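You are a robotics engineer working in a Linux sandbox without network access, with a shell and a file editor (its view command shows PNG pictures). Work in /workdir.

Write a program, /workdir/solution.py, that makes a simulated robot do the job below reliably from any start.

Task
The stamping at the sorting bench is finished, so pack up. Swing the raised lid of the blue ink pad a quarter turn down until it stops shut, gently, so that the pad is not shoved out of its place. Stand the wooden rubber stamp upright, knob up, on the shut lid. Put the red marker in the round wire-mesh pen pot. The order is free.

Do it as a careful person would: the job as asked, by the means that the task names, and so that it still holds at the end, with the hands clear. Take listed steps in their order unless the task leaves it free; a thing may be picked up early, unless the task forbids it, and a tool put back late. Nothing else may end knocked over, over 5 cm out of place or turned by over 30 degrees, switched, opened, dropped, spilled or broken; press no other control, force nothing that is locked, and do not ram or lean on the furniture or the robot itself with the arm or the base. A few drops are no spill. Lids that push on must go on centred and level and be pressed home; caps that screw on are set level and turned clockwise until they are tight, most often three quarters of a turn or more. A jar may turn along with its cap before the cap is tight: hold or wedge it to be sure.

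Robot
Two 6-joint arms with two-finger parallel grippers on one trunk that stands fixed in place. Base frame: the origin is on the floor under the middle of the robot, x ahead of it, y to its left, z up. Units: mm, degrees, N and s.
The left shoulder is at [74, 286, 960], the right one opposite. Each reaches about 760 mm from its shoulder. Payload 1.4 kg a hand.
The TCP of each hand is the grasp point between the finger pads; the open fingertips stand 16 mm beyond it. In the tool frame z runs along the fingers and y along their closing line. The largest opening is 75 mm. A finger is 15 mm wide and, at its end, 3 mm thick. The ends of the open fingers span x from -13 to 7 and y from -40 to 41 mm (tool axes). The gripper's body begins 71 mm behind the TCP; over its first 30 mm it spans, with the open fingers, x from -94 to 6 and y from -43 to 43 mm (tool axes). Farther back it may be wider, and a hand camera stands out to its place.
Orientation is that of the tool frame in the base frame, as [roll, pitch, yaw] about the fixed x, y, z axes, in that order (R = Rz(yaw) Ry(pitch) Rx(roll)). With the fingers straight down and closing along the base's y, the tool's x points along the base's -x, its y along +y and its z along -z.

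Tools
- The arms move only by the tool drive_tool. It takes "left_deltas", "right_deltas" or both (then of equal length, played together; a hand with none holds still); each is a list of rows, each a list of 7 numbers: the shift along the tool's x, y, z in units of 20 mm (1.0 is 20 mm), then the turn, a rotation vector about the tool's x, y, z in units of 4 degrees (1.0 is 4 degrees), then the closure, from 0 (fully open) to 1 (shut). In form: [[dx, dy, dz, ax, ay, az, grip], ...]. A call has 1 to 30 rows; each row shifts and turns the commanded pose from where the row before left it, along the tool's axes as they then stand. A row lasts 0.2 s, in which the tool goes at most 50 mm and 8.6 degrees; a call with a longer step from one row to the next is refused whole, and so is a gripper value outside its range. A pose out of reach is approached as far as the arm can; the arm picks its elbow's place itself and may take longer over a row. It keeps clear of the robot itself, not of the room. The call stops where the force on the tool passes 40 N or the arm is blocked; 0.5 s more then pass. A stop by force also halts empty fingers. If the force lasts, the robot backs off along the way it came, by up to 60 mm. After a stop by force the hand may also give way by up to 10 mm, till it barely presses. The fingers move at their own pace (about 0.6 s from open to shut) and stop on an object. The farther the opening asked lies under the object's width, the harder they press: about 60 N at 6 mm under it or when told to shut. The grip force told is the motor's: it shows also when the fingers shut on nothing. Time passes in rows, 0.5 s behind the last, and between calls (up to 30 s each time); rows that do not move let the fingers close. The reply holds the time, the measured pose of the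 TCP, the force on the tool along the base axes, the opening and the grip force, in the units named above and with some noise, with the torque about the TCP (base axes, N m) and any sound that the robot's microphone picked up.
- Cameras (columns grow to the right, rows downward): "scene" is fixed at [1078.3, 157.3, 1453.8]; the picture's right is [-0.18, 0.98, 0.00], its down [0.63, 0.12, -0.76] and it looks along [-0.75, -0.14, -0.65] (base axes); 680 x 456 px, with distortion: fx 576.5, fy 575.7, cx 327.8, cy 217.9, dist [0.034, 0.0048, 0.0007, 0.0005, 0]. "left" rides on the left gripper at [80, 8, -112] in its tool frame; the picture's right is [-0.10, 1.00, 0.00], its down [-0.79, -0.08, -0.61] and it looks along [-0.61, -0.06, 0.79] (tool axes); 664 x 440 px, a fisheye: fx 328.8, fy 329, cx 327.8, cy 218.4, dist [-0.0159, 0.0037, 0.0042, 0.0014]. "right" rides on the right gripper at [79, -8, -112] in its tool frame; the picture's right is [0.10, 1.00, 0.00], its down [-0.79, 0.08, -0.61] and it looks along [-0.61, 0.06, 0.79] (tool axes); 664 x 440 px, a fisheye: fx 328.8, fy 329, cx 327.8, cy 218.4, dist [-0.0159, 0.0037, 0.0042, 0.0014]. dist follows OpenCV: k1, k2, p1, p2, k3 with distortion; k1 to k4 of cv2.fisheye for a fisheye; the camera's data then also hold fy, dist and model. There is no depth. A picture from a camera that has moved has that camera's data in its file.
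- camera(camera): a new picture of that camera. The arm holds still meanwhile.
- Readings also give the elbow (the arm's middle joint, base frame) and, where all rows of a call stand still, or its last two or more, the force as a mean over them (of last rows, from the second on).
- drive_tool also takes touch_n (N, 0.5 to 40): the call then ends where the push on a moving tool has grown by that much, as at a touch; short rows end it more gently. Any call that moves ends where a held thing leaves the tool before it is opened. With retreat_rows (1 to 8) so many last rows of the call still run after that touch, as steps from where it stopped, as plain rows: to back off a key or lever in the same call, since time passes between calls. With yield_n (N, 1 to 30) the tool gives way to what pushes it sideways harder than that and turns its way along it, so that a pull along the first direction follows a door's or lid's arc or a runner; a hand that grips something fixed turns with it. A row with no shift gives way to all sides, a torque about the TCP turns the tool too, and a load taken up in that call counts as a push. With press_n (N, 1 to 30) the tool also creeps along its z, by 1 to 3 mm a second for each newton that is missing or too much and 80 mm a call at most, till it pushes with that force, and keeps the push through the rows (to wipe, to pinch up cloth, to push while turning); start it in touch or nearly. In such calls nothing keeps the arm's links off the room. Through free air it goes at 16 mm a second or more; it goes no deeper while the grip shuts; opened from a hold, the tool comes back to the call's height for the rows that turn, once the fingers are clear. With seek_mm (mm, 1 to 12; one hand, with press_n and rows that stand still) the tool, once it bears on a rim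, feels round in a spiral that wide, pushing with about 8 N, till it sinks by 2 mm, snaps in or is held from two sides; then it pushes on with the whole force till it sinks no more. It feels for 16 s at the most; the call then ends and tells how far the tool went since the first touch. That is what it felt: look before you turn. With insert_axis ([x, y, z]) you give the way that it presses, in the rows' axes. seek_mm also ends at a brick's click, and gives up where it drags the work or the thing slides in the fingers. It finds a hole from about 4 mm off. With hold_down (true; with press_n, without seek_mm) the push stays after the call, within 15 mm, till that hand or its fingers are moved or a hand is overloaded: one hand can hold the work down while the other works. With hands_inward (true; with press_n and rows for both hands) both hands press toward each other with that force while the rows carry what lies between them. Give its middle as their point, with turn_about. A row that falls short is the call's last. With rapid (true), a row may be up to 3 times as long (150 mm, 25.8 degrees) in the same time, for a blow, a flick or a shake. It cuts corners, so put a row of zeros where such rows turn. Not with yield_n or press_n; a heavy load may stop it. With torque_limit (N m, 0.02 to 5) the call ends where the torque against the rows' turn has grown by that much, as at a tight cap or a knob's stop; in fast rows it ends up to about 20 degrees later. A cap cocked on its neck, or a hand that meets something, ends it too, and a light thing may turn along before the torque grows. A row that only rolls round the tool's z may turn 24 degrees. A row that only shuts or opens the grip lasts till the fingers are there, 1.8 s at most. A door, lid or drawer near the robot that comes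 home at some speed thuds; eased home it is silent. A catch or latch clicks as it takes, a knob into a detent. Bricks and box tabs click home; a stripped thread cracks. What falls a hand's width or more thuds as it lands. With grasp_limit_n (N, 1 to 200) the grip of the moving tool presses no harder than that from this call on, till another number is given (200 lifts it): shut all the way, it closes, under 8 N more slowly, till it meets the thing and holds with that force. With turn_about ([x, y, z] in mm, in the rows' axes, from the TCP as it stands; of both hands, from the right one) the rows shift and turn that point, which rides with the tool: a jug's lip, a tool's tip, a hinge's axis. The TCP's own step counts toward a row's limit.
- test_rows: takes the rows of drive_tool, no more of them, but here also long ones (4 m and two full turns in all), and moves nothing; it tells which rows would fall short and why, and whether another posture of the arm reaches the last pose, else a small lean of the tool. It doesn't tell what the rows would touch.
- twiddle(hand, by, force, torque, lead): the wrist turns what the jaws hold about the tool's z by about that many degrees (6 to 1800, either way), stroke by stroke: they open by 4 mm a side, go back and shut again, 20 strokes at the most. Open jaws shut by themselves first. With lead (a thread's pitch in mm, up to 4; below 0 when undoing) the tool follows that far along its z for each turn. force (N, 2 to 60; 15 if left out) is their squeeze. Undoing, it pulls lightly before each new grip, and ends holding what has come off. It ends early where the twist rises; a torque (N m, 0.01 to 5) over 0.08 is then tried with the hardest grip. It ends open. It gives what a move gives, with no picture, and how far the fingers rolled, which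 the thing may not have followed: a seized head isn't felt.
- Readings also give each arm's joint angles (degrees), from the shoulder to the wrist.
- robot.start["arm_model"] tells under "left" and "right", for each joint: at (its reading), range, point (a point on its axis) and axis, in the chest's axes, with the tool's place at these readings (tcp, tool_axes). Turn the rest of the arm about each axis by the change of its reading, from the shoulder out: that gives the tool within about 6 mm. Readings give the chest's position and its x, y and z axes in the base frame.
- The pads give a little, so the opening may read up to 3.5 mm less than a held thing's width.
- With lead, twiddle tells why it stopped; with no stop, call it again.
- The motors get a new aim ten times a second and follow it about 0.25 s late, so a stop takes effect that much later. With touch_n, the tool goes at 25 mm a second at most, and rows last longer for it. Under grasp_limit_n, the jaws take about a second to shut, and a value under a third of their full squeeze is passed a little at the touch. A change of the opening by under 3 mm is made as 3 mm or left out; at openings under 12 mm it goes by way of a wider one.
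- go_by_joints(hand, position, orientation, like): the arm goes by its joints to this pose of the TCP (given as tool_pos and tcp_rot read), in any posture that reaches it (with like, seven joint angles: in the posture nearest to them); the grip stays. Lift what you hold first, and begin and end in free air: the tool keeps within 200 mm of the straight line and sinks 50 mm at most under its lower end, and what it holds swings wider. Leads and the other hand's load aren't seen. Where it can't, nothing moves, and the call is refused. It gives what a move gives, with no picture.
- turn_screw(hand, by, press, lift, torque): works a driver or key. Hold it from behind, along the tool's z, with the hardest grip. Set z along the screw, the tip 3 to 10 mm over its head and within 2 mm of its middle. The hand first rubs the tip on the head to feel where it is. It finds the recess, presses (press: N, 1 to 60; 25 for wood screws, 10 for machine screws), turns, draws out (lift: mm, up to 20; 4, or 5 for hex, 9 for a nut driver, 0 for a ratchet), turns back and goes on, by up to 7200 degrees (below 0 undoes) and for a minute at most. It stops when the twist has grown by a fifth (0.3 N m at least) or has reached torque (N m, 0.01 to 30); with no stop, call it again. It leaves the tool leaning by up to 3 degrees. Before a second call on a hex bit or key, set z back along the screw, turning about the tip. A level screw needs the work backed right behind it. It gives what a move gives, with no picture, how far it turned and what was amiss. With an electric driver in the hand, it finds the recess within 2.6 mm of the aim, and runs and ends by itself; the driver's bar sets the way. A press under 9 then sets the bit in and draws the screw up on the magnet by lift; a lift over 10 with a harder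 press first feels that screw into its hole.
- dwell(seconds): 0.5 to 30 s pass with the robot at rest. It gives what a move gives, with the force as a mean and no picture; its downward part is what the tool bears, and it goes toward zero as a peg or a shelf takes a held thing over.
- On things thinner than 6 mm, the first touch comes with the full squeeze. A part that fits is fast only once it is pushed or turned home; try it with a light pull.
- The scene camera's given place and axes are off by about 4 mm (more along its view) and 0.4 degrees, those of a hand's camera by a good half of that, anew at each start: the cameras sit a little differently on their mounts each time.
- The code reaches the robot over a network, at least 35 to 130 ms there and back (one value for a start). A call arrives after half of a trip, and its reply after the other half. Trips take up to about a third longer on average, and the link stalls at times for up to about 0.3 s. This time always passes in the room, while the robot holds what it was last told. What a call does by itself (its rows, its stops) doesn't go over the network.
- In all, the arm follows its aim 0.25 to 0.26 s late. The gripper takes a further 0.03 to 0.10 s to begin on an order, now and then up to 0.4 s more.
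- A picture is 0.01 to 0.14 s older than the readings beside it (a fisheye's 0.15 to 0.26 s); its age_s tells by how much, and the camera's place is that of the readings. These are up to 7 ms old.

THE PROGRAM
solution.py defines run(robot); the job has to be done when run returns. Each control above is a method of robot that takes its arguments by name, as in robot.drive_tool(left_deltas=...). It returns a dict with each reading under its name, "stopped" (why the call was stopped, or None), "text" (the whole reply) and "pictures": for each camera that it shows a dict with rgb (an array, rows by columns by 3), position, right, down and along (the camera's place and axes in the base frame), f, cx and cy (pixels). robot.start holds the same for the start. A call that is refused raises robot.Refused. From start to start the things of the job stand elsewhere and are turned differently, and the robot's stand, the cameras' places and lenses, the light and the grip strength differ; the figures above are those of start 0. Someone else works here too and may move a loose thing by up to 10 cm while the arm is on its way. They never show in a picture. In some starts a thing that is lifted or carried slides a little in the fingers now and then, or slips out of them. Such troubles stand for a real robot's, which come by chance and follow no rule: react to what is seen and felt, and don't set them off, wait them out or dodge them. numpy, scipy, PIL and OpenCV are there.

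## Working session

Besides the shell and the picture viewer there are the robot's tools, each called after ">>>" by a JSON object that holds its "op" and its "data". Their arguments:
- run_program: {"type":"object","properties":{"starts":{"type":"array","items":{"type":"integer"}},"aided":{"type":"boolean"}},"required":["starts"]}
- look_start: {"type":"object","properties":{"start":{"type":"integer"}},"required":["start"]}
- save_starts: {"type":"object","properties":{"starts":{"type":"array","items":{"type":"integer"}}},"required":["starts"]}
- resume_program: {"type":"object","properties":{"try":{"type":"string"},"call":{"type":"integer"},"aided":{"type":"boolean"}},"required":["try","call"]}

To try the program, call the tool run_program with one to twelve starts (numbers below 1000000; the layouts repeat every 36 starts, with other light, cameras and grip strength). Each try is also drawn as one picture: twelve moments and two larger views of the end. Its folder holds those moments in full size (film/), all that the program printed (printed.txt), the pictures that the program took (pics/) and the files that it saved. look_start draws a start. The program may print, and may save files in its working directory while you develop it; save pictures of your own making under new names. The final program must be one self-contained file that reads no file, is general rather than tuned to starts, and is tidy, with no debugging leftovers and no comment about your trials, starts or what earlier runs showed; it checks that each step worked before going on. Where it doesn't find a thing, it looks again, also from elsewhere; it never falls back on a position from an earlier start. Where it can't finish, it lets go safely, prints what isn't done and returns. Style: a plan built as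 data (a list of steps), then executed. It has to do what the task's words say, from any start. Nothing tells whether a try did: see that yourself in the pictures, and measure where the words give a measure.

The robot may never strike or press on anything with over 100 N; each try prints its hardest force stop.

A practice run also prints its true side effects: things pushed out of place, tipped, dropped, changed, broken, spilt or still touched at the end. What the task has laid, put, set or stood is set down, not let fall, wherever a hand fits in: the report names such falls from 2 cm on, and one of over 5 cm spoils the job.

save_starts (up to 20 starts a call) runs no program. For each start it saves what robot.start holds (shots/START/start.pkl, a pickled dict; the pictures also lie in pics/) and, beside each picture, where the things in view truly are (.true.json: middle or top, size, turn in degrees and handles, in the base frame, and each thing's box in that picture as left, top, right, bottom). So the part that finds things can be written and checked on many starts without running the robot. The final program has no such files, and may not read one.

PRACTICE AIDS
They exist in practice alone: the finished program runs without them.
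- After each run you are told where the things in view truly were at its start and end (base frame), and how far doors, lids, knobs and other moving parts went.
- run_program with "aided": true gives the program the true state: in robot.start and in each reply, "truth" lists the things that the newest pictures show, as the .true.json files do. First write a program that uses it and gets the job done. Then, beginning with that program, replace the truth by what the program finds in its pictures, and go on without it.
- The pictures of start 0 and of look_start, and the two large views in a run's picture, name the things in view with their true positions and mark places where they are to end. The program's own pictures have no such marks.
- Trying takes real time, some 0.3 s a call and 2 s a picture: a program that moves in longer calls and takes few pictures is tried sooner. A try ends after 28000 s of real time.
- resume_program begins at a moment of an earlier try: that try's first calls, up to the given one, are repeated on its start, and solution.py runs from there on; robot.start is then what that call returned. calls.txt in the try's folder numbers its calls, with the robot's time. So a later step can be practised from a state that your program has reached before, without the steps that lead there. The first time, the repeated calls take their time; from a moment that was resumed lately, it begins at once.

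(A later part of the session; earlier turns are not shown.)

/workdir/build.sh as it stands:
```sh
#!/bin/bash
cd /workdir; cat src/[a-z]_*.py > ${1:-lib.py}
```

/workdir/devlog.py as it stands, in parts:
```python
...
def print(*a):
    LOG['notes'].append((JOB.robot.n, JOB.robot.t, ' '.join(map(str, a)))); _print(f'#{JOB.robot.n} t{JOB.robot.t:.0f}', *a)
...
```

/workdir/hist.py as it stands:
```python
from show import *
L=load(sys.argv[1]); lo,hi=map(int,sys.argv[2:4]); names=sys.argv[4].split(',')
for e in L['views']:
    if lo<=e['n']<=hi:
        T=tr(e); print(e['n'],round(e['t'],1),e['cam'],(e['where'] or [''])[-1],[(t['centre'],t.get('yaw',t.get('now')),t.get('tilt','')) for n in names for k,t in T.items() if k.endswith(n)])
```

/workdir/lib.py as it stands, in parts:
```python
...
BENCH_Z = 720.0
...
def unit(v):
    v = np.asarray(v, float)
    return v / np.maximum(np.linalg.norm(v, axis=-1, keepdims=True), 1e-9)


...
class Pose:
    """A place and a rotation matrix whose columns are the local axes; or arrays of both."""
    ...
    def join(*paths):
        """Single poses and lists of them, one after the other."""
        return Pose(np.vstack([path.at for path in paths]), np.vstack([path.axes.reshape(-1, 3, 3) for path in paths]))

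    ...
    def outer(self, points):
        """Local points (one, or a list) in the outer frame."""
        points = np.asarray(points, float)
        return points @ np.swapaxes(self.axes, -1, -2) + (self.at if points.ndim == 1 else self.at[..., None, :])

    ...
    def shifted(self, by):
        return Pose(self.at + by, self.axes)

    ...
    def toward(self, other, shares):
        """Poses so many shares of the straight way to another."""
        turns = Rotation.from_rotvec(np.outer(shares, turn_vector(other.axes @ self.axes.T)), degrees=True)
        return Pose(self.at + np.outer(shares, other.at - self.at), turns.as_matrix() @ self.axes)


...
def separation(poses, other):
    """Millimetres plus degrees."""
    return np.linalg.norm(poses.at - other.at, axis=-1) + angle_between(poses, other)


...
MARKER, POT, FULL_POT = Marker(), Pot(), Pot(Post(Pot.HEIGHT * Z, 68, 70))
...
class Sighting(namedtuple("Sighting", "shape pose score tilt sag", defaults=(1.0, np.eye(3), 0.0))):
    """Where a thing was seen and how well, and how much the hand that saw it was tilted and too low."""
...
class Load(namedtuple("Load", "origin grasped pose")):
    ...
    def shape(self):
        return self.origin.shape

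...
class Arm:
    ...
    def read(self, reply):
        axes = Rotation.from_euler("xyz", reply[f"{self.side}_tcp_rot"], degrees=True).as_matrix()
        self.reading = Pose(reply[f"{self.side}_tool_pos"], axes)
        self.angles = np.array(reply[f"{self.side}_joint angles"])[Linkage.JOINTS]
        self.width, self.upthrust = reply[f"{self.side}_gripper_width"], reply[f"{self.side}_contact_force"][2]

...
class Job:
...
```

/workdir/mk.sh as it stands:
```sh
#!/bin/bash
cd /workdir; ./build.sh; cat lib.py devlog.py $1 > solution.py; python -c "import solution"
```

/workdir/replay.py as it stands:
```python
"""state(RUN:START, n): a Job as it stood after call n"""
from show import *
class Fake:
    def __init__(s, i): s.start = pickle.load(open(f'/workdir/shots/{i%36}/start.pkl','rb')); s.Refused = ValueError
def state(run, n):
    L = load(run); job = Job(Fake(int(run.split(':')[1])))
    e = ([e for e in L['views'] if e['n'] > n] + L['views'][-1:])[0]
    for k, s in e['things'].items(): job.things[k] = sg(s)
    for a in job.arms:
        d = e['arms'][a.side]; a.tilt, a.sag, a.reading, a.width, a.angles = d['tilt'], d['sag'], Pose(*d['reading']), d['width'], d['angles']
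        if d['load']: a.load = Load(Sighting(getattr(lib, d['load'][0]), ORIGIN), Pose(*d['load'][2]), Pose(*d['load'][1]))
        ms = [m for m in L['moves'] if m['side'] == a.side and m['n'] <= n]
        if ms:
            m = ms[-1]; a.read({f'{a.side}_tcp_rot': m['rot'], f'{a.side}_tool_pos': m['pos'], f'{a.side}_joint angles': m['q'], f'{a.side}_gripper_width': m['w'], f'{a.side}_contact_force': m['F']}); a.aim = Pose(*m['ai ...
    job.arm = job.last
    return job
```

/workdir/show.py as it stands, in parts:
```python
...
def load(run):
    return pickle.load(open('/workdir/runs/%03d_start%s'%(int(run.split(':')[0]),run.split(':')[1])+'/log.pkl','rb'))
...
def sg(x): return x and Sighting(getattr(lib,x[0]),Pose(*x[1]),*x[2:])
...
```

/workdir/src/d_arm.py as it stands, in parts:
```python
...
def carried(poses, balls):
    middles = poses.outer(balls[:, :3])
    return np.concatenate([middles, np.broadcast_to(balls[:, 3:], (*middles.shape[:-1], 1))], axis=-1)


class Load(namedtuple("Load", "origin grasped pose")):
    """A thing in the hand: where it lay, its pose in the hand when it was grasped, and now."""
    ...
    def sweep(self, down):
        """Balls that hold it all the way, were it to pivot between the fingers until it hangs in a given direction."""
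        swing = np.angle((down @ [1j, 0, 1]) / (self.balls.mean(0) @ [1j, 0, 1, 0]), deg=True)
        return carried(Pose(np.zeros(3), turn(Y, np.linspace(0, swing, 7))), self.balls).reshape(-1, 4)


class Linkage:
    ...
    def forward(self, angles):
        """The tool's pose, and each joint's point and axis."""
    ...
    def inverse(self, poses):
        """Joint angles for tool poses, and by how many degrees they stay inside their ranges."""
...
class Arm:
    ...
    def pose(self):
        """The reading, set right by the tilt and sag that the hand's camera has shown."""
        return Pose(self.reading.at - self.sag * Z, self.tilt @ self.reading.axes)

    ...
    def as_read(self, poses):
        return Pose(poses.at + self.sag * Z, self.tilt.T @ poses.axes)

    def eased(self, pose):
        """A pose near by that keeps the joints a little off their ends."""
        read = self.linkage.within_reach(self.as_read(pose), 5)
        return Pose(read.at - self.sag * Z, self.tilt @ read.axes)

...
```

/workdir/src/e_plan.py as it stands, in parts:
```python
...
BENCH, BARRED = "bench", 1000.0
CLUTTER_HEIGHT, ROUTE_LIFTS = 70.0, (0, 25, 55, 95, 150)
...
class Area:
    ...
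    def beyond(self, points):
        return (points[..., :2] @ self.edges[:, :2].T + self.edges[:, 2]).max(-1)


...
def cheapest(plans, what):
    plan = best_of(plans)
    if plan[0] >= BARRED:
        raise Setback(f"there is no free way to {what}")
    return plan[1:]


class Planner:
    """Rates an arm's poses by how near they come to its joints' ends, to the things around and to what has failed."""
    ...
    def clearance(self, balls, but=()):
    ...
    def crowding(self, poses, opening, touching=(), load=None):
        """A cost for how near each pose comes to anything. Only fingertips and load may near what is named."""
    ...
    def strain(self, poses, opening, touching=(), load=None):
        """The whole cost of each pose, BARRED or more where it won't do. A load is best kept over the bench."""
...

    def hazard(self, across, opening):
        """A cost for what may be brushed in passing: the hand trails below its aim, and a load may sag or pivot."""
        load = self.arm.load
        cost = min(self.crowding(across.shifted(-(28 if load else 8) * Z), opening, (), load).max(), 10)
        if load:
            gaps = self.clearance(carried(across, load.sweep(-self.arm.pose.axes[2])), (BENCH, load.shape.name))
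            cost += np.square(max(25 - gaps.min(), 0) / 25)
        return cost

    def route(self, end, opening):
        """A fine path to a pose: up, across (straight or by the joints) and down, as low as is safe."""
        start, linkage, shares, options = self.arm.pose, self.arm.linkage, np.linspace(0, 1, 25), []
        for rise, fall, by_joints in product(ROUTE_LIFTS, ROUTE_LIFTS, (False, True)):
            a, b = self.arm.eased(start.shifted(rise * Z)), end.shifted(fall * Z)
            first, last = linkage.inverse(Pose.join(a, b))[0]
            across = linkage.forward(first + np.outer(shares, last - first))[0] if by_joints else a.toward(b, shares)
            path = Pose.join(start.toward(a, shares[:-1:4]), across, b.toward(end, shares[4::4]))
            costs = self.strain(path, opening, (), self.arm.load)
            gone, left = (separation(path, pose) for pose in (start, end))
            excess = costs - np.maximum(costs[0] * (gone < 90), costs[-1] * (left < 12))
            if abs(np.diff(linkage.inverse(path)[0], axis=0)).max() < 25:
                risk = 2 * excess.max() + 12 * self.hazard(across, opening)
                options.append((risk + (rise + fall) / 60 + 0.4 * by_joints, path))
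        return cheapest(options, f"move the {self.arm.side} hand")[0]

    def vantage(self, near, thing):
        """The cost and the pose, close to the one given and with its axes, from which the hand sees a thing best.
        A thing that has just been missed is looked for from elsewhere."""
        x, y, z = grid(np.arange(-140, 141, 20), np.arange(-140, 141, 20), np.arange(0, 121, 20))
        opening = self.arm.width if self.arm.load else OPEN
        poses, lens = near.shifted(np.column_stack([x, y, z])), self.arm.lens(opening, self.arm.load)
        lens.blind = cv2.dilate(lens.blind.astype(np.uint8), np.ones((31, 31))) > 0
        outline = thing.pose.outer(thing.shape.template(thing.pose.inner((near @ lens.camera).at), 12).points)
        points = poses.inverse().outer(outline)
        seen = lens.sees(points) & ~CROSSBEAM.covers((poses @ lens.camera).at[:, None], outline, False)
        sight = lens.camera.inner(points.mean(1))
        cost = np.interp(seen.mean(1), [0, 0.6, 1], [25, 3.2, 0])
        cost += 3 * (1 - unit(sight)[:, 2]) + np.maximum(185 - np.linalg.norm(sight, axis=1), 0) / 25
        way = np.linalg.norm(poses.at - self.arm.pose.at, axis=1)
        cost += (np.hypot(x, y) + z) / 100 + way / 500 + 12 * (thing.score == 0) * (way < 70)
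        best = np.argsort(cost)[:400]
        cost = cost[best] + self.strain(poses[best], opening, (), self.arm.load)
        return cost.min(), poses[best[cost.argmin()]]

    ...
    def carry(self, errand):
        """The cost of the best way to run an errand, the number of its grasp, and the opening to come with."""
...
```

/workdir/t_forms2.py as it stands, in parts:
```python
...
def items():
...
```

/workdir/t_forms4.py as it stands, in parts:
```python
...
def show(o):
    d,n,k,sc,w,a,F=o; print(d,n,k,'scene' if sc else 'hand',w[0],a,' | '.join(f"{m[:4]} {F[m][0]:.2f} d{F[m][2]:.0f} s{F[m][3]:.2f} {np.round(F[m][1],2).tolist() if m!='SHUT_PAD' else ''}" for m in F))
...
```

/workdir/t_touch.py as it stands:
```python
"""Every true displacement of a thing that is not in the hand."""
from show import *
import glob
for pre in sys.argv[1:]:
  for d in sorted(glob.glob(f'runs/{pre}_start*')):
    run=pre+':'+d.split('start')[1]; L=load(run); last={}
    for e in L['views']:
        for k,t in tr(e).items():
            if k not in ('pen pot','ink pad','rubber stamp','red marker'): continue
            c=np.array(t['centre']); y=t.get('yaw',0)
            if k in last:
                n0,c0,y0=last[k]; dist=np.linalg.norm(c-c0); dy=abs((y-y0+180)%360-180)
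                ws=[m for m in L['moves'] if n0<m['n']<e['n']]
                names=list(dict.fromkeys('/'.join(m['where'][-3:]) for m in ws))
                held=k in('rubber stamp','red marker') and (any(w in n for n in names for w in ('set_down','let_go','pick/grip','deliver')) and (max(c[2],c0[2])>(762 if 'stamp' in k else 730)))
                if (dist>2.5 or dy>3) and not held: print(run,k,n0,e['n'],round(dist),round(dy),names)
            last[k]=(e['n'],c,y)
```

```bash
cd /workdir && export OMP_NUM_THREADS=1 OPENBLAS_NUM_THREADS=1 && cat > t_swing2.py <<'E'
"""collect marker carry cases once"""
from replay import *
import glob, functools, replay, show, time
replay.load = functools.lru_cache(2)(show.load)
cases=[]
for pre in sys.argv[1:]:
  for d in sorted(glob.glob(f'runs/{pre}_start*')):
    run=pre+':'+d.split('start')[1]
    try: L=replay.load(run)
    except Exception: continue
    ms=L['moves']; i=1
    while i<len(ms):
        if ms[i]['where'][-1:]!=['travel'] or 'set_down' not in ms[i]['where'] or 'face' not in ms[i]['where']: i+=1; continue
        j=i
        while ms[j]['rows']==30 and j+1<len(ms) and ms[j+1]['where']==ms[i]['where'] and ms[j+1]['n']==ms[j]['n']+1: j+=1
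        e=[e for e in L['views'] if e['n']<ms[i]['n']][-1]; ld=e['arms'][ms[i]['side']]['load']
        if ld and ld[0]=='MARKER':
            job=state(run, ms[i]['n']-1); arm=[a for a in job.arms if a.side==ms[i]['side']][0]
            cases.append(dict(run=run,n=ms[i]['n'],side=arm.side,things={k:v for k,v in e['things'].items()},ld=ld,tilt=arm.tilt,sag=arm.sag,reading=(arm.reading.at,arm.reading.axes),width=arm.width,angles=arm.angles,end=ms[j]['aim']))
        i=j+1
pickle.dump(cases,open('v/carry.pkl','wb')); print(len(cases))
E
python t_swing2.py 088 089 090 092 093 095 096
cat > t_swing3.py <<'E'
from replay import *
import time
cases=pickle.load(open('v/carry.pkl','rb'))
def setup(c):
    job=Job(Fake(int(c['run'].split(':')[1]))); arm=[a for a in job.arms if a.side==c['side']][0]
    for k,s in c['things'].items(): job.things[k]=sg(s)
    arm.tilt,arm.sag,arm.reading,arm.width,arm.angles=c['tilt'],c['sag'],Pose(*c['reading']),c['width'],c['angles']
    ld=c['ld']; arm.load=Load(Sighting(MARKER,arm.pose@Pose(*ld[1])),Pose(*ld[2]),Pose(*ld[1])); job.things.pop(MARKER.name,None)
    end=Pose(*c['end']); return Planner(arm,job.things), Pose(end.at-arm.sag*Z, arm.tilt@end.axes)
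def table(pl,end):
    arm=pl.arm; start,linkage,shares=arm.pose,arm.linkage,np.linspace(0,1,25); rows=[]
    for rise,fall in product(ROUTE_LIFTS,ROUTE_LIFTS):
        a,b=arm.eased(start.shifted(rise*Z)),end.shifted(fall*Z)
        first,last=linkage.inverse(Pose.join(a,b))[0]; st=a.toward(b,shares); way=(b.at-a.at)*[1,1,0]; side=unit(np.cross(Z,way)); bow=np.sin(np.pi*shares)
        ways=[st,linkage.forward(first+np.outer(shares,last-first))[0],st.shifted(np.outer(shares**3-shares,way)),st.shifted(np.outer(bow,70*side)),st.shifted(np.outer(bow,-70*side))]
        for k,across in enumerate(ways):
            path=Pose.join(start.toward(a,shares[:-1:4]),across,b.toward(end,shares[4::4]))
            costs=pl.strain(path,arm.width,(),arm.load); gone,left=(separation(path,p) for p in (start,end))
            excess=costs-np.maximum(costs[0]*(gone<90),costs[-1]*(left<12))
            if abs(np.diff(linkage.inverse(path)[0],axis=0)).max()<25:
                risk=min(pl.crowding(across.shifted(-28*Z),arm.width,(),arm.load).max(),10)
                g=pl.clearance(carried(across,arm.load.sweep(-start.axes[2])),(BENCH,))
                rows.append([k,rise,fall,excess.max(),risk,g.min(),g.argmin(),(carried(across,arm.load.balls)[...,2].mean()-BENCH_Z),linkage.inverse(arm.as_read(across))[1].min()])
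    return np.array(rows)
pickle.dump([(c['run'],c['n'],table(*setup(c))) for c in cases],open('v/carry_tab.pkl','wb'))
E
time python t_swing3.py
cat > t_swing4.py <<'E'
import pickle, numpy as np
T=pickle.load(open('v/carry_tab.pkl','rb'))
for styles in ([0,1],[0,1,2],[0,1,3,4],[0,1,2,3,4]):
  for m,s in ((0,1e9),(25,25),(25,12),(35,25)):
    out=[]
    for run,n,t in T:
        t=t[np.isin(t[:,0],styles)]
        c=2*t[:,3]+12*(t[:,4]+np.square(np.maximum(m-t[:,5],0)/s))+(t[:,1]+t[:,2])/60+0.4*(t[:,0]>0)
        out.append(t[c.argmin()])
    o=np.array(out); print(styles,m,s,len(o),[(x,int((o[:,5]<x).sum())) for x in (0,10,20)],'h',o[:,7].mean().round(),'excess',o[:,3].mean().round(1),o[:,3].max().round(1),'risk',o[:,4].mean().round(2),o[:,4].max().round(1),'slack<5',(o[:,8]<5).sum(),np.bincount(o[:,0].astype(int)))
E
python t_swing4.py
```

```text
77
[0, 1] 0 1000000000.0 77 [(0, 17), (10, 20), (20, 28)] h 152.0 excess 2.8 13.0 risk 0.17 10.0 slack<5 7 [55 22]
[0, 1] 25 25 77 [(0, 1), (10, 9), (20, 21)] h 164.0 excess 3.0 13.0 risk 0.16 10.0 slack<5 13 [55 22]
[0, 1] 25 12 77 [(0, 1), (10, 6), (20, 16)] h 167.0 excess 3.2 13.0 risk 0.16 10.0 slack<5 15 [55 22]
[0, 1] 35 25 77 [(0, 1), (10, 6), (20, 16)] h 170.0 excess 3.2 13.0 risk 0.16 10.0 slack<5 15 [55 22]
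[0, 1, 2] 0 1000000000.0 77 [(0, 17), (10, 20), (20, 29)] h 149.0 excess 2.5 12.8 risk 0.17 10.0 slack<5 6 [43 17 17]
[0, 1, 2] 25 25 77 [(0, 1), (10, 8), (20, 20)] h 162.0 excess 2.7 12.8 risk 0.17 10.0 slack<5 12 [42 17 18]
[0, 1, 2] 25 12 77 [(0, 1), (10, 6), (20, 15)] h 165.0 excess 2.9 12.8 risk 0.17 10.0 slack<5 14 [42 17 18]
[0, 1, 2] 35 25 77 [(0, 1), (10, 6), (20, 15)] h 167.0 excess 2.9 12.8 risk 0.17 10.0 slack<5 14 [40 17 20]
[0, 1, 3, 4] 0 1000000000.0 77 [(0, 21), (10, 26), (20, 30)] h 143.0 excess 2.5 9.7 risk 0.15 10.0 slack<5 7 [36 18  0 13 10]
[0, 1, 3, 4] 25 25 77 [(0, 0), (10, 2), (20, 10)] h 152.0 excess 2.9 12.8 risk 0.14 10.0 slack<5 12 [37 17  0 18  5]
[0, 1, 3, 4] 25 12 77 [(0, 0), (10, 1), (20, 5)] h 153.0 excess 3.0 12.8 risk 0.17 10.0 slack<5 14 [36 16  0 19  6]
[0, 1, 3, 4] 35 25 77 [(0, 0), (10, 2), (20, 6)] h 156.0 excess 3.0 12.8 risk 0.14 10.0 slack<5 14 [34 18  0 20  5]
[0, 1, 2, 3, 4] 0 1000000000.0 77 [(0, 20), (10, 25), (20, 30)] h 142.0 excess 2.3 9.7 risk 0.15 10.0 slack<5 7 [28 13 16 11  9]
[0, 1, 2, 3, 4] 25 25 77 [(0, 0), (10, 2), (20, 10)] h 152.0 excess 2.7 12.8 risk 0.15 10.0 slack<5 12 [28 12 16 16  5]
[0, 1, 2, 3, 4] 25 12 77 [(0, 0), (10, 1), (20, 5)] h 153.0 excess 2.7 12.8 risk 0.17 10.0 slack<5 14 [27 11 16 17  6]
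[0, 1, 2, 3, 4] 35 25 77 [(0, 0), (10, 2), (20, 6)] h 155.0 excess 2.8 12.8 risk 0.14 10.0 slack<5 14 [25 13 15 19  5]
real	1m20.599s
user	1m18.638s
sys	0m0.559s
```

```bash
cd /workdir && export OMP_NUM_THREADS=1 OPENBLAS_NUM_THREADS=1 && python - <<'E'
import re
s=open('src/e_plan.py').read()
i=s.index('    def hazard('); j=s.index('    def vantage(')
s=s[:i]+'''    def hazard(self, across, opening):
        """A cost for what may be brushed in passing: the hand trails below its aim, and a load may sag or pivot."""
        load = self.arm.load
        cost = min(self.crowding(across.shifted(-(28 if load else 8) * Z), opening, (), load).max(), 10)
        if load:
            gaps = self.clearance(carried(across, load.sweep(-self.arm.pose.axes[2])), (BENCH, load.shape.name))
            cost += np.square(max(25 - gaps.min(), 0) / 20)
        return cost

    def crossings(self, a, b, shares):
        """The ways from one pose to another: straight, by the joints, and with a load also bowed to either side."""
        first, last = self.arm.linkage.inverse(Pose.join(a, b))[0]
        straight, by_joints = a.toward(b, shares), self.arm.linkage.forward(first + np.outer(shares, last - first))[0]
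        bow = 0.3 * np.outer(np.sin(np.pi * shares), np.cross(Z, b.at - a.at))
        return [straight, by_joints, *(straight.shifted(side * bow) for side in (1, -1) if self.arm.load)]

    def route(self, end, opening):
        """A fine path to a pose: up, across and down, as low as is safe."""
        start, shares, options = self.arm.pose, np.linspace(0, 1, 25), []
        for rise, fall in product(ROUTE_LIFTS, ROUTE_LIFTS):
            a, b = self.arm.eased(start.shifted(rise * Z)), end.shifted(fall * Z)
            for across, detour in zip(self.crossings(a, b, shares), (0, 0.4, 1, 1)):
                path = Pose.join(start.toward(a, shares[:-1:4]), across, b.toward(end, shares[4::4]))
                costs = self.strain(path, opening, (), self.arm.load)
                gone, left = (separation(path, pose) for pose in (start, end))
                excess = costs - np.maximum(costs[0] * (gone < 90), costs[-1] * (left < 12))
                if abs(np.diff(self.arm.linkage.inverse(path)[0], axis=0)).max() < 25:
                    risk = 2 * excess.max() + 12 * self.hazard(across, opening)
                    options.append((risk + (rise + fall) / 60 + detour, path))
        return cheapest(options, f"move the {self.arm.side} hand")[0]

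'''+s[j:]
open('src/e_plan.py','w').write(s)
E
./build.sh && awk 'length>120' lib.py; cat > t_swing5.py <<'E'
exec(open('t_swing3.py').read().split('def table')[0])
out=[]
for c in cases:
    pl,end=setup(c); arm=pl.arm; t=time.time(); path=pl.route(end,arm.width); t=time.time()-t; ac=path[6:-6]
    g=pl.clearance(carried(ac,arm.load.sweep(-arm.pose.axes[2])),(BENCH,))
    mid=carried(ac,arm.load.balls).mean(-2)
    out.append((c['run'],c['n'],g.min(),int(g.argmin()),mid[:,2].mean()-BENCH_Z,arm.linkage.inverse(arm.as_read(ac))[1].min(),pl.crowding(ac.shifted(-28*Z),arm.width,(),arm.load).max(),pl.among_things.beyond(mid).max(),pl.among_things.beyond(mid)[-1],t))
a=np.array([o[2:] for o in out]); print([(x,int((a[:,0]<x).sum())) for x in (0,10,20)],a.mean(0).round(1),'slack<5',(a[:,3]<5).sum())
for key in (2,5):
    for o in sorted(out,key=lambda o:o[key])[:5]: print(*[round(x,1) if isinstance(x,float) else x for x in o])
    print()
for key in (6,7):
    for o in sorted(out,key=lambda o:-o[key])[:4]: print(*[round(x,1) if isinstance(x,float) else x for x in o])
    print()
E
python t_swing5.py
```

```text
[(0, 0), (10, 3), (20, 10)] [ 45.3  10.7 153.3  10.9  13.1   4.8   3.5   0.9] slack<5 13
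093:3000 54 2.8 4 243.1 3.5 0.0 30.5 30.5 0.9
095:3018 58 7.9 3 245.5 4.2 0.0 36.4 36.4 0.7
089:2126 60 8.9 15 151.2 2.8 0.0 19.9 19.9 0.8
095:3016 63 13.9 13 187.4 7.8 0.0 31.1 31.1 0.8
088:98 60 15.4 18 172.3 3.3 1005.5 57.8 57.8 0.8

089:2125 52 45.1 19 133.3 1.6 0.0 44.5 44.5 0.8
090:2145 57 18.6 17 168.5 1.8 0.0 39.7 39.7 0.9
096:3026 63 19.3 15 170.9 2.3 0.0 20.0 20.0 0.8
096:3025 56 43.9 20 135.6 2.7 0.0 39.9 39.9 0.8
089:2126 60 8.9 15 151.2 2.8 0.0 19.9 19.9 0.8

088:98 60 15.4 18 172.3 3.3 1005.5 57.8 57.8 0.8
095:3011 61 20.8 5 199.9 5.0 0.6 41.5 41.5 0.9
096:3028 62 23.9 13 130.7 15.9 0.1 41.7 41.7 0.8
093:3010 59 31.1 17 128.4 7.6 0.1 15.2 15.2 1.0

089:2121 59 47.1 10 210.3 5.5 0.0 67.6 67.6 0.9
096:3029 80 56.1 4 197.0 16.9 0.0 61.2 61.2 0.9
095:3012 61 61.1 16 128.6 14.4 0.0 59.9 59.9 0.9
088:98 60 15.4 18 172.3 3.3 1005.5 57.8 57.8 0.8
```

```bash
cd /workdir && export OMP_NUM_THREADS=1 OPENBLAS_NUM_THREADS=1 && ./mk.sh
```

```text
(no output)
```

>>> {"op": "run_program", "data": {"starts": [3060,3061,3062,3066,3072,3081,3083,3084,3086,3090], "aided": true}}

```text
start 3060: the program ran to its end; ended at 258 s after 140 calls; force stops 0; side effects: ink pad was pushed out of place; picture: runs/100_start3060/film.png
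truly, at the start (base frame, mm): ink pad lid middle [424.0, -157.0, 764.0], turned to 85.0 degrees (shut 0.0, open 180.0); rubber stamp middle [567.0, -231.0, 759.0], turned 124.0 degrees; ink pad middle [463.0, -162.0, 726.0], turned 83.0 degrees; red marker middle [565.0, 55.0, 727.0], turned -90.0 degrees; pen pot middle [427.0, 309.0, 769.0], turned -148.0 degrees
truly, at the end (base frame, mm): ink pad lid middle [520.0, -133.0, 733.0], turned to -0.0 degrees (shut 0.0, open 180.0); rubber stamp middle [524.0, -132.0, 775.0], turned 85.0 degrees; ink pad middle [520.0, -133.0, 726.0], turned 83.0 degrees; red marker middle [428.0, 328.0, 803.0], turned 89.0 degrees; pen pot middle [427.0, 309.0, 769.0], turned -148.0 degrees; marker cap middle [433.0, 292.0, 746.0], turned 89.0 degrees
truly, parts that move: ink pad lid turns from 0 (shut) to 180 (open) degrees: 85 at the start, -0 to 85 on the way, -0 at the end; large catalogue cover turns from 0 (shut) to 178 (open) degrees: -0 at the start, -0 to -0 on the way, -0 at the end
#140 t258 All done.

start 3061: the program ran to its end; ended at 284 s after 151 calls; force stops 0; side effects: none; picture: runs/100_start3061/film.png
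truly, at the start (base frame, mm): ink pad lid middle [550.0, -60.0, 764.0], turned to 85.0 degrees (shut 0.0, open 180.0); rubber stamp middle [424.0, -219.0, 759.0], turned -111.0 degrees; ink pad middle [544.0, -98.0, 726.0], turned -9.0 degrees; red marker middle [565.0, 5.0, 727.0], turned -90.0 degrees; pen pot middle [436.0, 238.0, 769.0], turned 91.0 degrees
truly, at the end (base frame, mm): ink pad lid middle [562.0, -196.0, 733.0], turned to -0.0 degrees (shut 0.0, open 180.0); rubber stamp middle [564.0, -190.0, 775.0], turned -175.0 degrees; ink pad middle [562.0, -196.0, 726.0], turned -10.0 degrees; red marker middle [432.0, 244.0, 814.0], turned 77.0 degrees; pen pot middle [436.0, 238.0, 769.0], turned 91.0 degrees; marker cap middle [432.0, 244.0, 747.0], turned 77.0 degrees
truly, parts that move: ink pad lid turns from 0 (shut) to 180 (open) degrees: 85 at the start, -0 to 85 on the way, -0 at the end
#151 t284 All done.

start 3062: the program ran to its end; ended at 271 s after 148 calls; force stops 0; side effects: none; picture: runs/100_start3062/film.png
truly, at the start (base frame, mm): ink pad lid middle [618.0, -80.0, 764.0], turned to 85.0 degrees (shut 0.0, open 180.0); rubber stamp middle [430.0, -339.0, 759.0], turned -74.0 degrees; ink pad middle [601.0, -45.0, 726.0], turned -154.0 degrees; red marker middle [565.0, 55.0, 727.0], turned -90.0 degrees; pen pot middle [436.0, 207.0, 769.0], turned -167.0 degrees
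truly, at the end (base frame, mm): ink pad lid middle [601.0, -45.0, 733.0], turned to -0.0 degrees (shut 0.0, open 180.0); rubber stamp middle [606.0, -39.0, 775.0], turned 26.0 degrees; ink pad middle [601.0, -45.0, 726.0], turned -154.0 degrees; red marker middle [435.0, 224.0, 803.0], turned -136.0 degrees; pen pot middle [436.0, 207.0, 769.0], turned -167.0 degrees
truly, parts that move: ink pad lid turns from 0 (shut) to 180 (open) degrees: 85 at the start, -0 to 85 on the way, -0 at the end
#148 t271 All done.

start 3066: the program ran to its end; ended at 297 s after 154 calls; force stops 0; side effects: none; picture: runs/100_start3066/film.png
truly, at the start (base frame, mm): ink pad lid middle [494.0, -106.0, 764.0], turned to 85.0 degrees (shut 0.0, open 180.0); rubber stamp middle [410.0, -252.0, 759.0], turned 90.0 degrees; ink pad middle [462.0, -84.0, 726.0], turned -125.0 degrees; red marker middle [465.0, 55.0, 727.0], turned -90.0 degrees; pen pot middle [459.0, 165.0, 769.0], turned -129.0 degrees; marker cap middle [531.0, 55.0, 727.0], turned -90.0 degrees
truly, at the end (base frame, mm): ink pad lid middle [462.0, -84.0, 733.0], turned to -0.0 degrees (shut 0.0, open 180.0); rubber stamp middle [462.0, -84.0, 775.0], turned 55.0 degrees; ink pad middle [462.0, -84.0, 726.0], turned -125.0 degrees; red marker middle [455.0, 159.0, 814.0], turned -99.0 degrees; pen pot middle [459.0, 165.0, 769.0], turned -128.0 degrees
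truly, parts that move: ink pad lid turns from 0 (shut) to 180 (open) degrees: 85 at the start, -0 to 85 on the way, -0 at the end; large catalogue cover turns from 0 (shut) to 178 (open) degrees: -0 at the start, -0 to -0 on the way, -0 at the end
#154 t297 All done.

start 3072: the program ran to its end; ended at 275 s after 137 calls; force stops 0; side effects: none; picture: runs/100_start3072/film.png
truly, at the start (base frame, mm): ink pad lid middle [595.0, -142.0, 764.0], turned to 85.0 degrees (shut 0.0, open 180.0); rubber stamp middle [469.0, -380.0, 759.0], turned -21.0 degrees; ink pad middle [607.0, -105.0, 726.0], turned 161.0 degrees; red marker middle [565.0, 5.0, 727.0], turned -90.0 degrees; pen pot middle [434.0, 108.0, 769.0], turned 10.0 degrees
truly, at the end (base frame, mm): ink pad lid middle [607.0, -105.0, 733.0], turned to -0.0 degrees (shut 0.0, open 180.0); rubber stamp middle [616.0, -108.0, 775.0], turned 11.0 degrees; ink pad middle [607.0, -105.0, 726.0], turned 161.0 degrees; red marker middle [440.0, 107.0, 814.0], turned -37.0 degrees; pen pot middle [434.0, 108.0, 769.0], turned 10.0 degrees
truly, parts that move: ink pad lid turns from 0 (shut) to 180 (open) degrees: 85 at the start, -0 to 85 on the way, -0 at the end; large catalogue cover turns from 0 (shut) to 178 (open) degrees: -0 at the start, -0 to -0 on the way, -0 at the end
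#137 t275 All done.

start 3081: the program ran to its end; ended at 261 s after 143 calls; force stops 0; side effects: none; picture: runs/100_start3081/film.png
truly, at the start (base frame, mm): ink pad lid middle [560.0, -74.0, 764.0], turned to 85.0 degrees (shut 0.0, open 180.0); rubber stamp middle [536.0, -239.0, 759.0], turned -96.0 degrees; ink pad middle [584.0, -43.0, 726.0], turned 142.0 degrees; red marker middle [565.0, 55.0, 727.0], turned -90.0 degrees; pen pot middle [476.0, 330.0, 769.0], turned -85.0 degrees
truly, at the end (base frame, mm): ink pad lid middle [584.0, -43.0, 733.0], turned to -0.0 degrees (shut 0.0, open 180.0); rubber stamp middle [588.0, -43.0, 775.0], turned -73.0 degrees; ink pad middle [584.0, -43.0, 726.0], turned 142.0 degrees; red marker middle [470.0, 355.0, 811.0], turned 61.0 degrees; pen pot middle [476.0, 330.0, 769.0], turned -85.0 degrees; marker cap middle [479.0, 335.0, 748.0], turned 61.0 degrees
truly, parts that move: ink pad lid turns from 0 (shut) to 180 (open) degrees: 85 at the start, -0 to 85 on the way, -0 at the end; large catalogue cover turns from 0 (shut) to 178 (open) degrees: -0 at the start, -0 to -0 on the way, -0 at the end
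#143 t261 All done.

start 3083: the program ran to its end; ended at 273 s after 146 calls; force stops 0; side effects: none; picture: runs/100_start3083/film.png
truly, at the start (base frame, mm): ink pad lid middle [567.0, -233.0, 764.0], turned to 85.0 degrees (shut 0.0, open 180.0); rubber stamp middle [388.0, -290.0, 759.0], turned 69.0 degrees; ink pad middle [528.0, -233.0, 726.0], turned -90.0 degrees; red marker middle [565.0, 5.0, 727.0], turned -90.0 degrees; pen pot middle [422.0, 99.0, 769.0], turned 52.0 degrees
truly, at the end (base frame, mm): ink pad lid middle [529.0, -233.0, 733.0], turned to -0.0 degrees (shut 0.0, open 180.0); rubber stamp middle [532.0, -231.0, 775.0], turned 89.0 degrees; ink pad middle [529.0, -233.0, 726.0], turned -90.0 degrees; red marker middle [428.0, 100.0, 814.0], turned -84.0 degrees; pen pot middle [422.0, 99.0, 769.0], turned 52.0 degrees
truly, parts that move: ink pad lid turns from 0 (shut) to 180 (open) degrees: 85 at the start, -0 to 85 on the way, -0 at the end; large catalogue cover turns from 0 (shut) to 178 (open) degrees: -0 at the start, -0 to -0 on the way, -0 at the end
#146 t273 All done.

start 3084: the program ran to its end; ended at 299 s after 168 calls; force stops 0; side effects: none; picture: runs/100_start3084/film.png
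truly, at the start (base frame, mm): ink pad lid middle [565.0, -71.0, 764.0], turned to 85.0 degrees (shut 0.0, open 180.0); rubber stamp middle [440.0, -207.0, 759.0], turned -170.0 degrees; ink pad middle [562.0, -110.0, 726.0], turned -5.0 degrees; red marker middle [615.0, 55.0, 727.0], turned -90.0 degrees; pen pot middle [470.0, 274.0, 769.0], turned -116.0 degrees
truly, at the end (base frame, mm): ink pad lid middle [563.0, -110.0, 733.0], turned to -0.0 degrees (shut 0.0, open 180.0); rubber stamp middle [565.0, -115.0, 775.0], turned 175.0 degrees; ink pad middle [563.0, -110.0, 726.0], turned -5.0 degrees; red marker middle [444.0, 271.0, 811.0], turned 81.0 degrees; pen pot middle [470.0, 274.0, 769.0], turned -116.0 degrees; marker cap middle [462.0, 281.0, 748.0], turned 81.0 degrees
truly, parts that move: ink pad lid turns from 0 (shut) to 180 (open) degrees: 85 at the start, -0 to 85 on the way, -0 at the end
#44 t111 setback: the red marker has been moved
#45 t116 setback: the marker is not in the pot
#168 t299 All done.

start 3086: the program ran to its end; ended at 367 s after 212 calls; force stops 0; side effects: none; picture: runs/100_start3086/film.png
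truly, at the start (base frame, mm): ink pad lid middle [483.0, -85.0, 764.0], turned to 85.0 degrees (shut 0.0, open 180.0); rubber stamp middle [341.0, -180.0, 759.0], turned -147.0 degrees; ink pad middle [477.0, -46.0, 726.0], turned -171.0 degrees; red marker middle [515.0, 55.0, 727.0], turned -90.0 degrees; pen pot middle [343.0, 68.0, 769.0], turned -8.0 degrees; marker cap middle [581.0, 55.0, 727.0], turned -90.0 degrees
truly, at the end (base frame, mm): ink pad lid middle [477.0, -64.0, 733.0], turned to -0.0 degrees (shut 0.0, open 180.0); rubber stamp middle [477.0, -66.0, 775.0], turned -159.0 degrees; ink pad middle [477.0, -64.0, 726.0], turned -173.0 degrees; red marker middle [356.0, 80.0, 795.0], turned -74.0 degrees; pen pot middle [343.0, 63.0, 769.0], turned -7.0 degrees; marker cap middle [370.0, 99.0, 858.0], turned -74.0 degrees
truly, parts that move: ink pad lid turns from 0 (shut) to 180 (open) degrees: 85 at the start, -0 to 85 on the way, -0 at the end
#65 t146 setback: there is no free way to set the red marker down
#66 t146 setback: there is no free way to set the red marker down
#67 t146 setback: there is no free way to set the red marker down
#89 t190 setback: the marker is not in the pot
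#212 t367 All done.

start 3090: the program ran to its end; ended at 287 s after 141 calls; force stops 0; side effects: none; picture: runs/100_start3090/film.png
truly, at the start (base frame, mm): ink pad lid middle [588.0, -59.0, 764.0], turned to 85.0 degrees (shut 0.0, open 180.0); rubber stamp middle [349.0, -77.0, 759.0], turned -38.0 degrees; ink pad middle [571.0, -94.0, 726.0], turned -26.0 degrees; red marker middle [515.0, 55.0, 727.0], turned -90.0 degrees; pen pot middle [421.0, 152.0, 769.0], turned -63.0 degrees; marker cap middle [581.0, 55.0, 727.0], turned -90.0 degrees
truly, at the end (base frame, mm): ink pad lid middle [572.0, -95.0, 733.0], turned to -0.0 degrees (shut 0.0, open 180.0); rubber stamp middle [577.0, -95.0, 775.0], turned -26.0 degrees; ink pad middle [572.0, -95.0, 726.0], turned -26.0 degrees; red marker middle [407.0, 131.0, 810.0], turned -79.0 degrees; pen pot middle [421.0, 152.0, 769.0], turned -63.0 degrees
truly, parts that move: ink pad lid turns from 0 (shut) to 180 (open) degrees: 85 at the start, -0 to 85 on the way, -0 at the end
#141 t287 All done.
```

```bash
cd /workdir && export OMP_NUM_THREADS=1 OPENBLAS_NUM_THREADS=1 && python t_touch.py 100 2>&1 | cut -c1-220 | head -30; python hist.py 100:3060 0 140 pad,lid | cut -c1-200 | head -50
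```

```text
100:3060 ink pad 16 24 64 0 ['attempt/do/shut_lid', 'shut_lid/lower/lower']
100:3061 ink pad 16 21 100 1 ['attempt/do/shut_lid', 'shut_lid/lower/lower']
100:3086 ink pad 20 32 17 2 ['attempt/do/shut_lid', 'shut_lid/lower/lower']
100:3086 pen pot 126 149 5 1 ['set_down/settle/settle', 'set_down/lower/lower']
3 10.4 scene locate [([463.0, -162.0, 726.0], 83.0, 0), ([424.0, -157.0, 764.0], 85.0, '')]
5 30.6 scene glance [([463.0, -162.0, 726.0], 83.0, 0), ([424.0, -157.0, 764.0], 85.0, '')]
6 30.6 right look [([463.0, -162.0, 726.0], 83.0, 0), ([424.0, -157.0, 764.0], 85.0, '')]
8 39.1 scene glance [([463.0, -162.0, 726.0], 83.0, 0), ([424.0, -157.0, 764.0], 85.0, '')]
9 39.1 right confirm [([463.0, -162.0, 726.0], 83.0, 0), ([424.0, -157.0, 764.0], 85.0, '')]
12 46.4 scene glance [([463.0, -162.0, 726.0], 83.0, 0), ([424.0, -157.0, 764.0], 85.0, '')]
13 46.4 right confirm [([463.0, -162.0, 726.0], 83.0, 0), ([424.0, -157.0, 764.0], 85.0, '')]
15 53.9 scene glance [([463.0, -162.0, 726.0], 83.0, 0), ([424.0, -157.0, 764.0], 85.0, '')]
16 53.9 right confirm [([463.0, -162.0, 726.0], 83.0, 0), ([424.0, -157.0, 764.0], 85.0, '')]
24 72.0 scene glance [([520.0, -133.0, 726.0], 83.0, 0), ([520.0, -133.0, 733.0], -0.0, '')]
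26 76.4 scene glance [([520.0, -133.0, 726.0], 83.0, 0), ([520.0, -133.0, 733.0], -0.0, '')]
27 76.4 right look [([520.0, -133.0, 726.0], 83.0, 0), ([520.0, -133.0, 733.0], -0.0, '')]
28 76.4 scene glance [([520.0, -133.0, 726.0], 83.0, 0), ([520.0, -133.0, 733.0], -0.0, '')]
31 95.9 scene glance [([520.0, -133.0, 726.0], 83.0, 0), ([520.0, -133.0, 733.0], -0.0, '')]
32 95.9 left look [([520.0, -133.0, 726.0], 83.0, 0), ([520.0, -133.0, 733.0], -0.0, ''), ([792.0, 278.0, 732.0], -90.0, 0)]
35 101.7 scene glance [([520.0, -133.0, 726.0], 83.0, 0), ([520.0, -133.0, 733.0], -0.0, ''), ([792.0, 278.0, 732.0], -90.0, 0)]
36 101.7 left confirm [([520.0, -133.0, 726.0], 83.0, 0), ([520.0, -133.0, 733.0], -0.0, ''), ([792.0, 278.0, 732.0], -90.0, 0)]
38 105.4 scene glance [([520.0, -133.0, 726.0], 83.0, 0), ([520.0, -133.0, 733.0], -0.0, ''), ([792.0, 278.0, 732.0], -90.0, 0)]
39 105.4 left confirm [([520.0, -133.0, 726.0], 83.0, 0), ([520.0, -133.0, 733.0], -0.0, ''), ([792.0, 278.0, 732.0], -90.0, 0)]
49 115.5 scene glance [([520.0, -133.0, 726.0], 83.0, 0), ([520.0, -133.0, 733.0], -0.0, ''), ([792.0, 278.0, 732.0], -90.0, 0)]
50 115.5 left confirm [([520.0, -133.0, 726.0], 83.0, 0), ([520.0, -133.0, 733.0], -0.0, ''), ([792.0, 278.0, 732.0], -90.0, 0)]
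53 123.0 scene glance [([520.0, -133.0, 726.0], 83.0, 0), ([520.0, -133.0, 733.0], -0.0, ''), ([792.0, 278.0, 732.0], -90.0, 0)]
56 135.6 scene glance [([520.0, -133.0, 726.0], 83.0, 0), ([520.0, -133.0, 733.0], -0.0, '')]
57 135.6 left look [([520.0, -133.0, 726.0], 83.0, 0), ([520.0, -133.0, 733.0], -0.0, '')]
59 142.2 scene glance [([520.0, -133.0, 726.0], 83.0, 0), ([520.0, -133.0, 733.0], -0.0, ''), ([792.0, 278.0, 732.0], -90.0, 0)]
60 142.2 left confirm [([520.0, -133.0, 726.0], 83.0, 0), ([520.0, -133.0, 733.0], -0.0, ''), ([792.0, 278.0, 732.0], -90.0, 0)]
83 164.1 scene glance [([520.0, -133.0, 726.0], 83.0, 0), ([520.0, -133.0, 733.0], -0.0, ''), ([792.0, 278.0, 732.0], -90.0, 0)]
84 164.1 left confirm [([520.0, -133.0, 726.0], 83.0, 0), ([520.0, -133.0, 733.0], -0.0, ''), ([792.0, 278.0, 732.0], -90.0, 0)]
91 180.7 scene glance [([520.0, -133.0, 726.0], 83.0, 0), ([520.0, -133.0, 733.0], -0.0, '')]
92 180.7 left look [([520.0, -133.0, 726.0], 83.0, 0), ([520.0, -133.0, 733.0], -0.0, '')]
93 180.7 scene glance [([520.0, -133.0, 726.0], 83.0, 0), ([520.0, -133.0, 733.0], -0.0, '')]
96 195.3 scene glance [([520.0, -133.0, 726.0], 83.0, 0), ([520.0, -133.0, 733.0], -0.0, '')]
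97 195.3 right look [([520.0, -133.0, 726.0], 83.0, 0), ([520.0, -133.0, 733.0], -0.0, '')]
100 200.8 scene glance [([520.0, -133.0, 726.0], 83.0, 0), ([520.0, -133.0, 733.0], -0.0, '')]
101 200.8 right confirm [([520.0, -133.0, 726.0], 83.0, 0), ([520.0, -133.0, 733.0], -0.0, '')]
103 204.0 scene glance [([520.0, -133.0, 726.0], 83.0, 0), ([520.0, -133.0, 733.0], -0.0, '')]
104 204.0 right confirm [([520.0, -133.0, 726.0], 83.0, 0), ([520.0, -133.0, 733.0], -0.0, '')]
109 209.6 scene glance [([520.0, -133.0, 726.0], 83.0, 0), ([520.0, -133.0, 733.0], -0.0, '')]
110 209.6 right confirm [([520.0, -133.0, 726.0], 83.0, 0), ([520.0, -133.0, 733.0], -0.0, '')]
113 216.4 scene glance [([520.0, -133.0, 726.0], 83.0, 0), ([520.0, -133.0, 733.0], -0.0, '')]
115 221.7 scene glance [([520.0, -133.0, 726.0], 83.0, 0), ([520.0, -133.0, 733.0], -0.0, '')]
116 221.7 right look [([520.0, -133.0, 726.0], 83.0, 0), ([520.0, -133.0, 733.0], -0.0, '')]
118 227.7 scene glance [([520.0, -133.0, 726.0], 83.0, 0), ([520.0, -133.0, 733.0], -0.0, '')]
119 227.7 right confirm [([520.0, -133.0, 726.0], 83.0, 0), ([520.0, -133.0, 733.0], -0.0, '')]
132 239.9 scene glance [([520.0, -133.0, 726.0], 83.0, 0), ([520.0, -133.0, 733.0], -0.0, '')]
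133 239.9 right confirm [([520.0, -133.0, 726.0], 83.0, 0), ([520.0, -133.0, 733.0], -0.0, '')]
139 251.2 right check_stamp [([520.0, -133.0, 726.0], 83.0, 0), ([520.0, -133.0, 733.0], -0.0, '')]
```

```bash
cd /workdir && export OMP_NUM_THREADS=1 OPENBLAS_NUM_THREADS=1 && python show.py 100:3060 moves 10 26 | cut -c1-250; echo; python show.py 100:3061 moves 10 24 | cut -c1-250;  python hist.py 100:3061 12 26 pad,lid | cut -c1-200; echo; python show.py 100:3086 moves 14 32 | cut -c1-250; python hist.py 100:3086 12 34 pad,lid | cut -c1-200; python show.py 100:3060 views "[15,16,24,27]" 0.9
```

```text
10 45.2 r 4 shut_lid/travel/grip [389.0, -157.3, 849.6] lag [0.5, -0.5, 2.6] 0.2 F [-1, -1, 1] w 0.0  
11 46.4 r 1 do/shut_lid/travel [390.0, -156.5, 847.6] lag [2.9, 0.8, 5.0] 0.8 F [2, 1, 2] w 0.0  
14 53.9 r 5 shut_lid/settle/settle [388.1, -157.8, 792.5] lag [2.7, 1.0, 5.0] 0.7 F [1, 0, 3] w 0.0  
17 66.4 r 28 attempt/do/shut_lid [462.6, -172.8, 760.4] lag [-2.3, 0.2, 3.0] 0.3 F [-4, 0, 1] w 0.0  {'heard': 'thud'}
18 67.2 r 1 shut_lid/lower/lower [463.9, -172.5, 757.0] lag [-2.6, 0.1, 2.6] 0.3 F [-3, 0, 3] w 0.0  
19 67.9 r 1 shut_lid/lower/lower [465.1, -172.4, 753.6] lag [-2.9, -0.1, 2.2] 0.3 F [-6, -1, 3] w 0.0  
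20 68.7 r 1 shut_lid/lower/lower [465.1, -172.4, 751.2] lag [-2.9, -0.0, 2.8] 0.4 F [-6, -2, 3] w 0.0  
21 69.5 r 1 shut_lid/lower/lower [465.3, -172.3, 747.9] lag [-2.7, 0.1, 2.5] 0.4 F [-4, -1, 1] w 0.0  
22 70.2 r 1 shut_lid/lower/lower [465.9, -172.3, 745.5] lag [-2.1, 0.2, 3.1] 0.3 F [-4, 0, 1] w 0.0  
23 72.0 r 6 attempt/do/shut_lid [463.9, -173.5, 794.3] lag [-4.1, -1.0, -8.1] 1.0 F [0, 0, -2] w 0.0  
25 76.4 r 8 check_lid/overlook/travel [484.1, -152.1, 845.9] lag [-2.3, -0.2, -3.6] 0.6 F [-7, -2, 0] w 75.0  

10 45.3 l 4 shut_lid/travel/grip [482.5, -80.8, 866.7] lag [0.4, -1.1, 4.8] 0.6 F [-2, 1, 1] w 0.0  
11 47.0 l 3 do/shut_lid/travel [539.2, -43.0, 870.0] lag [-0.4, 0.6, 6.3] 1.0 F [-5, 2, 0] w 0.0  
14 53.3 l 6 shut_lid/settle/settle [556.6, -43.9, 811.5] lag [1.3, -1.1, 5.7] 0.8 F [-4, 2, 1] w 0.0  
17 65.0 l 29 attempt/do/shut_lid [549.7, -123.9, 777.3] lag [3.1, -0.2, 6.1] 0.9 F [-7, 6, 2] w 0.0  
18 65.8 l 1 shut_lid/lower/lower [548.4, -126.0, 776.5] lag [2.8, -1.3, 9.1] 0.8 F [-3, 3, 1] w 0.0  
19 66.6 l 1 shut_lid/lower/lower [546.7, -124.3, 773.6] lag [1.1, 0.5, 0.1] 0.4 F [5, -4, -1] w 0.0  
20 68.4 l 6 attempt/do/shut_lid [541.0, -121.8, 833.6] lag [-3.0, 1.7, 0.4] 0.8 F [-12, 10, -1] w 0.0  
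22 76.5 l 22 check_lid/overlook/travel [493.7, -121.9, 840.4] lag [-8.7, 10.8, -24.7] 4.5 F [8, -7, -1] w 75.0  
12 47.0 scene glance [([544.0, -98.0, 726.0], -9.0, 0), ([550.0, -60.0, 764.0], 85.0, ''), ([792.0, 228.0, 732.0], -90.0, 0)]
13 47.0 left confirm [([544.0, -98.0, 726.0], -9.0, 0), ([550.0, -60.0, 764.0], 85.0, ''), ([792.0, 228.0, 732.0], -90.0, 0)]
15 53.3 scene glance [([544.0, -98.0, 726.0], -9.0, 0), ([550.0, -60.0, 764.0], 85.0, ''), ([792.0, 228.0, 732.0], -90.0, 0)]
16 53.3 left confirm [([544.0, -98.0, 726.0], -9.0, 0), ([550.0, -60.0, 764.0], 85.0, ''), ([792.0, 228.0, 732.0], -90.0, 0)]
21 68.4 scene glance [([562.0, -196.0, 726.0], -10.0, 0), ([562.0, -196.0, 733.0], -0.0, ''), ([792.0, 228.0, 732.0], -90.0, 0)]
23 76.5 scene glance [([562.0, -196.0, 726.0], -10.0, 0), ([562.0, -196.0, 733.0], -0.0, ''), ([792.0, 228.0, 732.0], -90.0, 0)]
24 76.5 left look [([562.0, -196.0, 726.0], -10.0, 0), ([562.0, -196.0, 733.0], -0.0, '')]
25 76.5 scene glance [([562.0, -196.0, 726.0], -10.0, 0), ([562.0, -196.0, 733.0], -0.0, '')]

14 57.6 r 5 shut_lid/settle/settle [491.6, -106.3, 800.3] lag [2.5, 1.3, 7.6] 1.0 F [1, 0, 2] w 0.0  
15 58.4 r 1 shut_lid/settle/settle [487.2, -108.5, 792.8] lag [0.9, 0.9, 3.8] 0.5 F [2, 2, 1] w 0.0  
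16 59.1 r 1 shut_lid/settle/settle [487.4, -109.0, 791.1] lag [-0.5, 0.0, -1.8] 0.4 F [7, 4, -1] w 0.0  
17 59.9 r 1 shut_lid/settle/settle [485.9, -109.7, 791.4] lag [-3.5, -1.5, -7.0] 0.9 F [-2, 0, -1] w 0.0  
18 60.6 r 1 shut_lid/settle/settle [488.8, -108.4, 796.0] lag [-3.5, -1.8, -7.6] 1.0 F [4, 1, -1] w 0.0  
21 74.2 r 28 attempt/do/shut_lid [478.2, -26.8, 781.1] lag [1.9, -0.2, 6.8] 0.8 F [0, -2, 1] w 0.0  {'heard': 'thud'}
22 75.1 r 2 shut_lid/lower/lower [474.4, -26.9, 769.1] lag [1.2, -0.2, 2.8] 0.4 F [2, 2, 1] w 0.0  
23 75.9 r 1 shut_lid/lower/lower [472.3, -28.0, 763.5] lag [0.4, -1.2, 1.4] 0.4 F [-2, -3, 1] w 0.0  
24 76.6 r 1 shut_lid/lower/lower [473.4, -26.6, 763.1] lag [1.7, -0.2, 4.0] 0.6 F [1, 0, 2] w 0.0  
25 77.4 r 1 shut_lid/lower/lower [474.5, -25.2, 762.8] lag [2.7, 1.2, 6.8] 0.8 F [-1, -2, 1] w 0.0  
26 78.1 r 1 shut_lid/lower/lower [473.8, -25.8, 759.8] lag [2.0, 0.7, 6.8] 0.7 F [-2, -2, 2] w 0.0  
27 79.0 r 1 shut_lid/lower/lower [472.5, -26.4, 754.2] lag [1.6, 0.7, 4.2] 0.7 F [6, 4, 1] w 0.0  
28 79.7 r 1 shut_lid/lower/lower [472.5, -26.1, 753.7] lag [1.5, 1.1, 6.7] 0.5 F [10, 3, 2] w 0.0  
29 80.5 r 1 shut_lid/lower/lower [472.7, -26.2, 753.3] lag [1.6, 1.0, 9.3] 0.5 F [6, 3, 4] w 0.0  
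30 81.4 r 2 shut_lid/lower/lower [472.4, -26.7, 753.6] lag [1.3, 0.5, 3.3] 0.5 F [0, 0, 1] w 0.0  
31 83.2 r 6 attempt/do/shut_lid [467.7, -29.5, 799.0] lag [-3.5, -2.2, -11.3] 1.6 F [-2, -2, -3] w 0.0  
12 49.9 scene glance [([477.0, -46.0, 726.0], -171.0, 0), ([483.0, -85.0, 764.0], 85.0, '')]
13 49.9 right confirm [([477.0, -46.0, 726.0], -171.0, 0), ([483.0, -85.0, 764.0], 85.0, '')]
19 60.6 scene glance [([477.0, -46.0, 726.0], -171.0, 0), ([483.0, -85.0, 764.0], 85.0, '')]
20 60.6 right confirm [([477.0, -46.0, 726.0], -171.0, 0), ([483.0, -85.0, 764.0], 85.0, '')]
32 83.2 scene glance [([476.0, -63.0, 726.0], -173.0, 0), ([476.0, -63.0, 733.0], -0.0, ''), ([742.0, 278.0, 732.0], -90.0, 0)]
34 89.9 scene glance [([476.0, -63.0, 726.0], -173.0, 0), ([476.0, -63.0, 733.0], -0.0, '')]
[15, 16, 24, 27]
```

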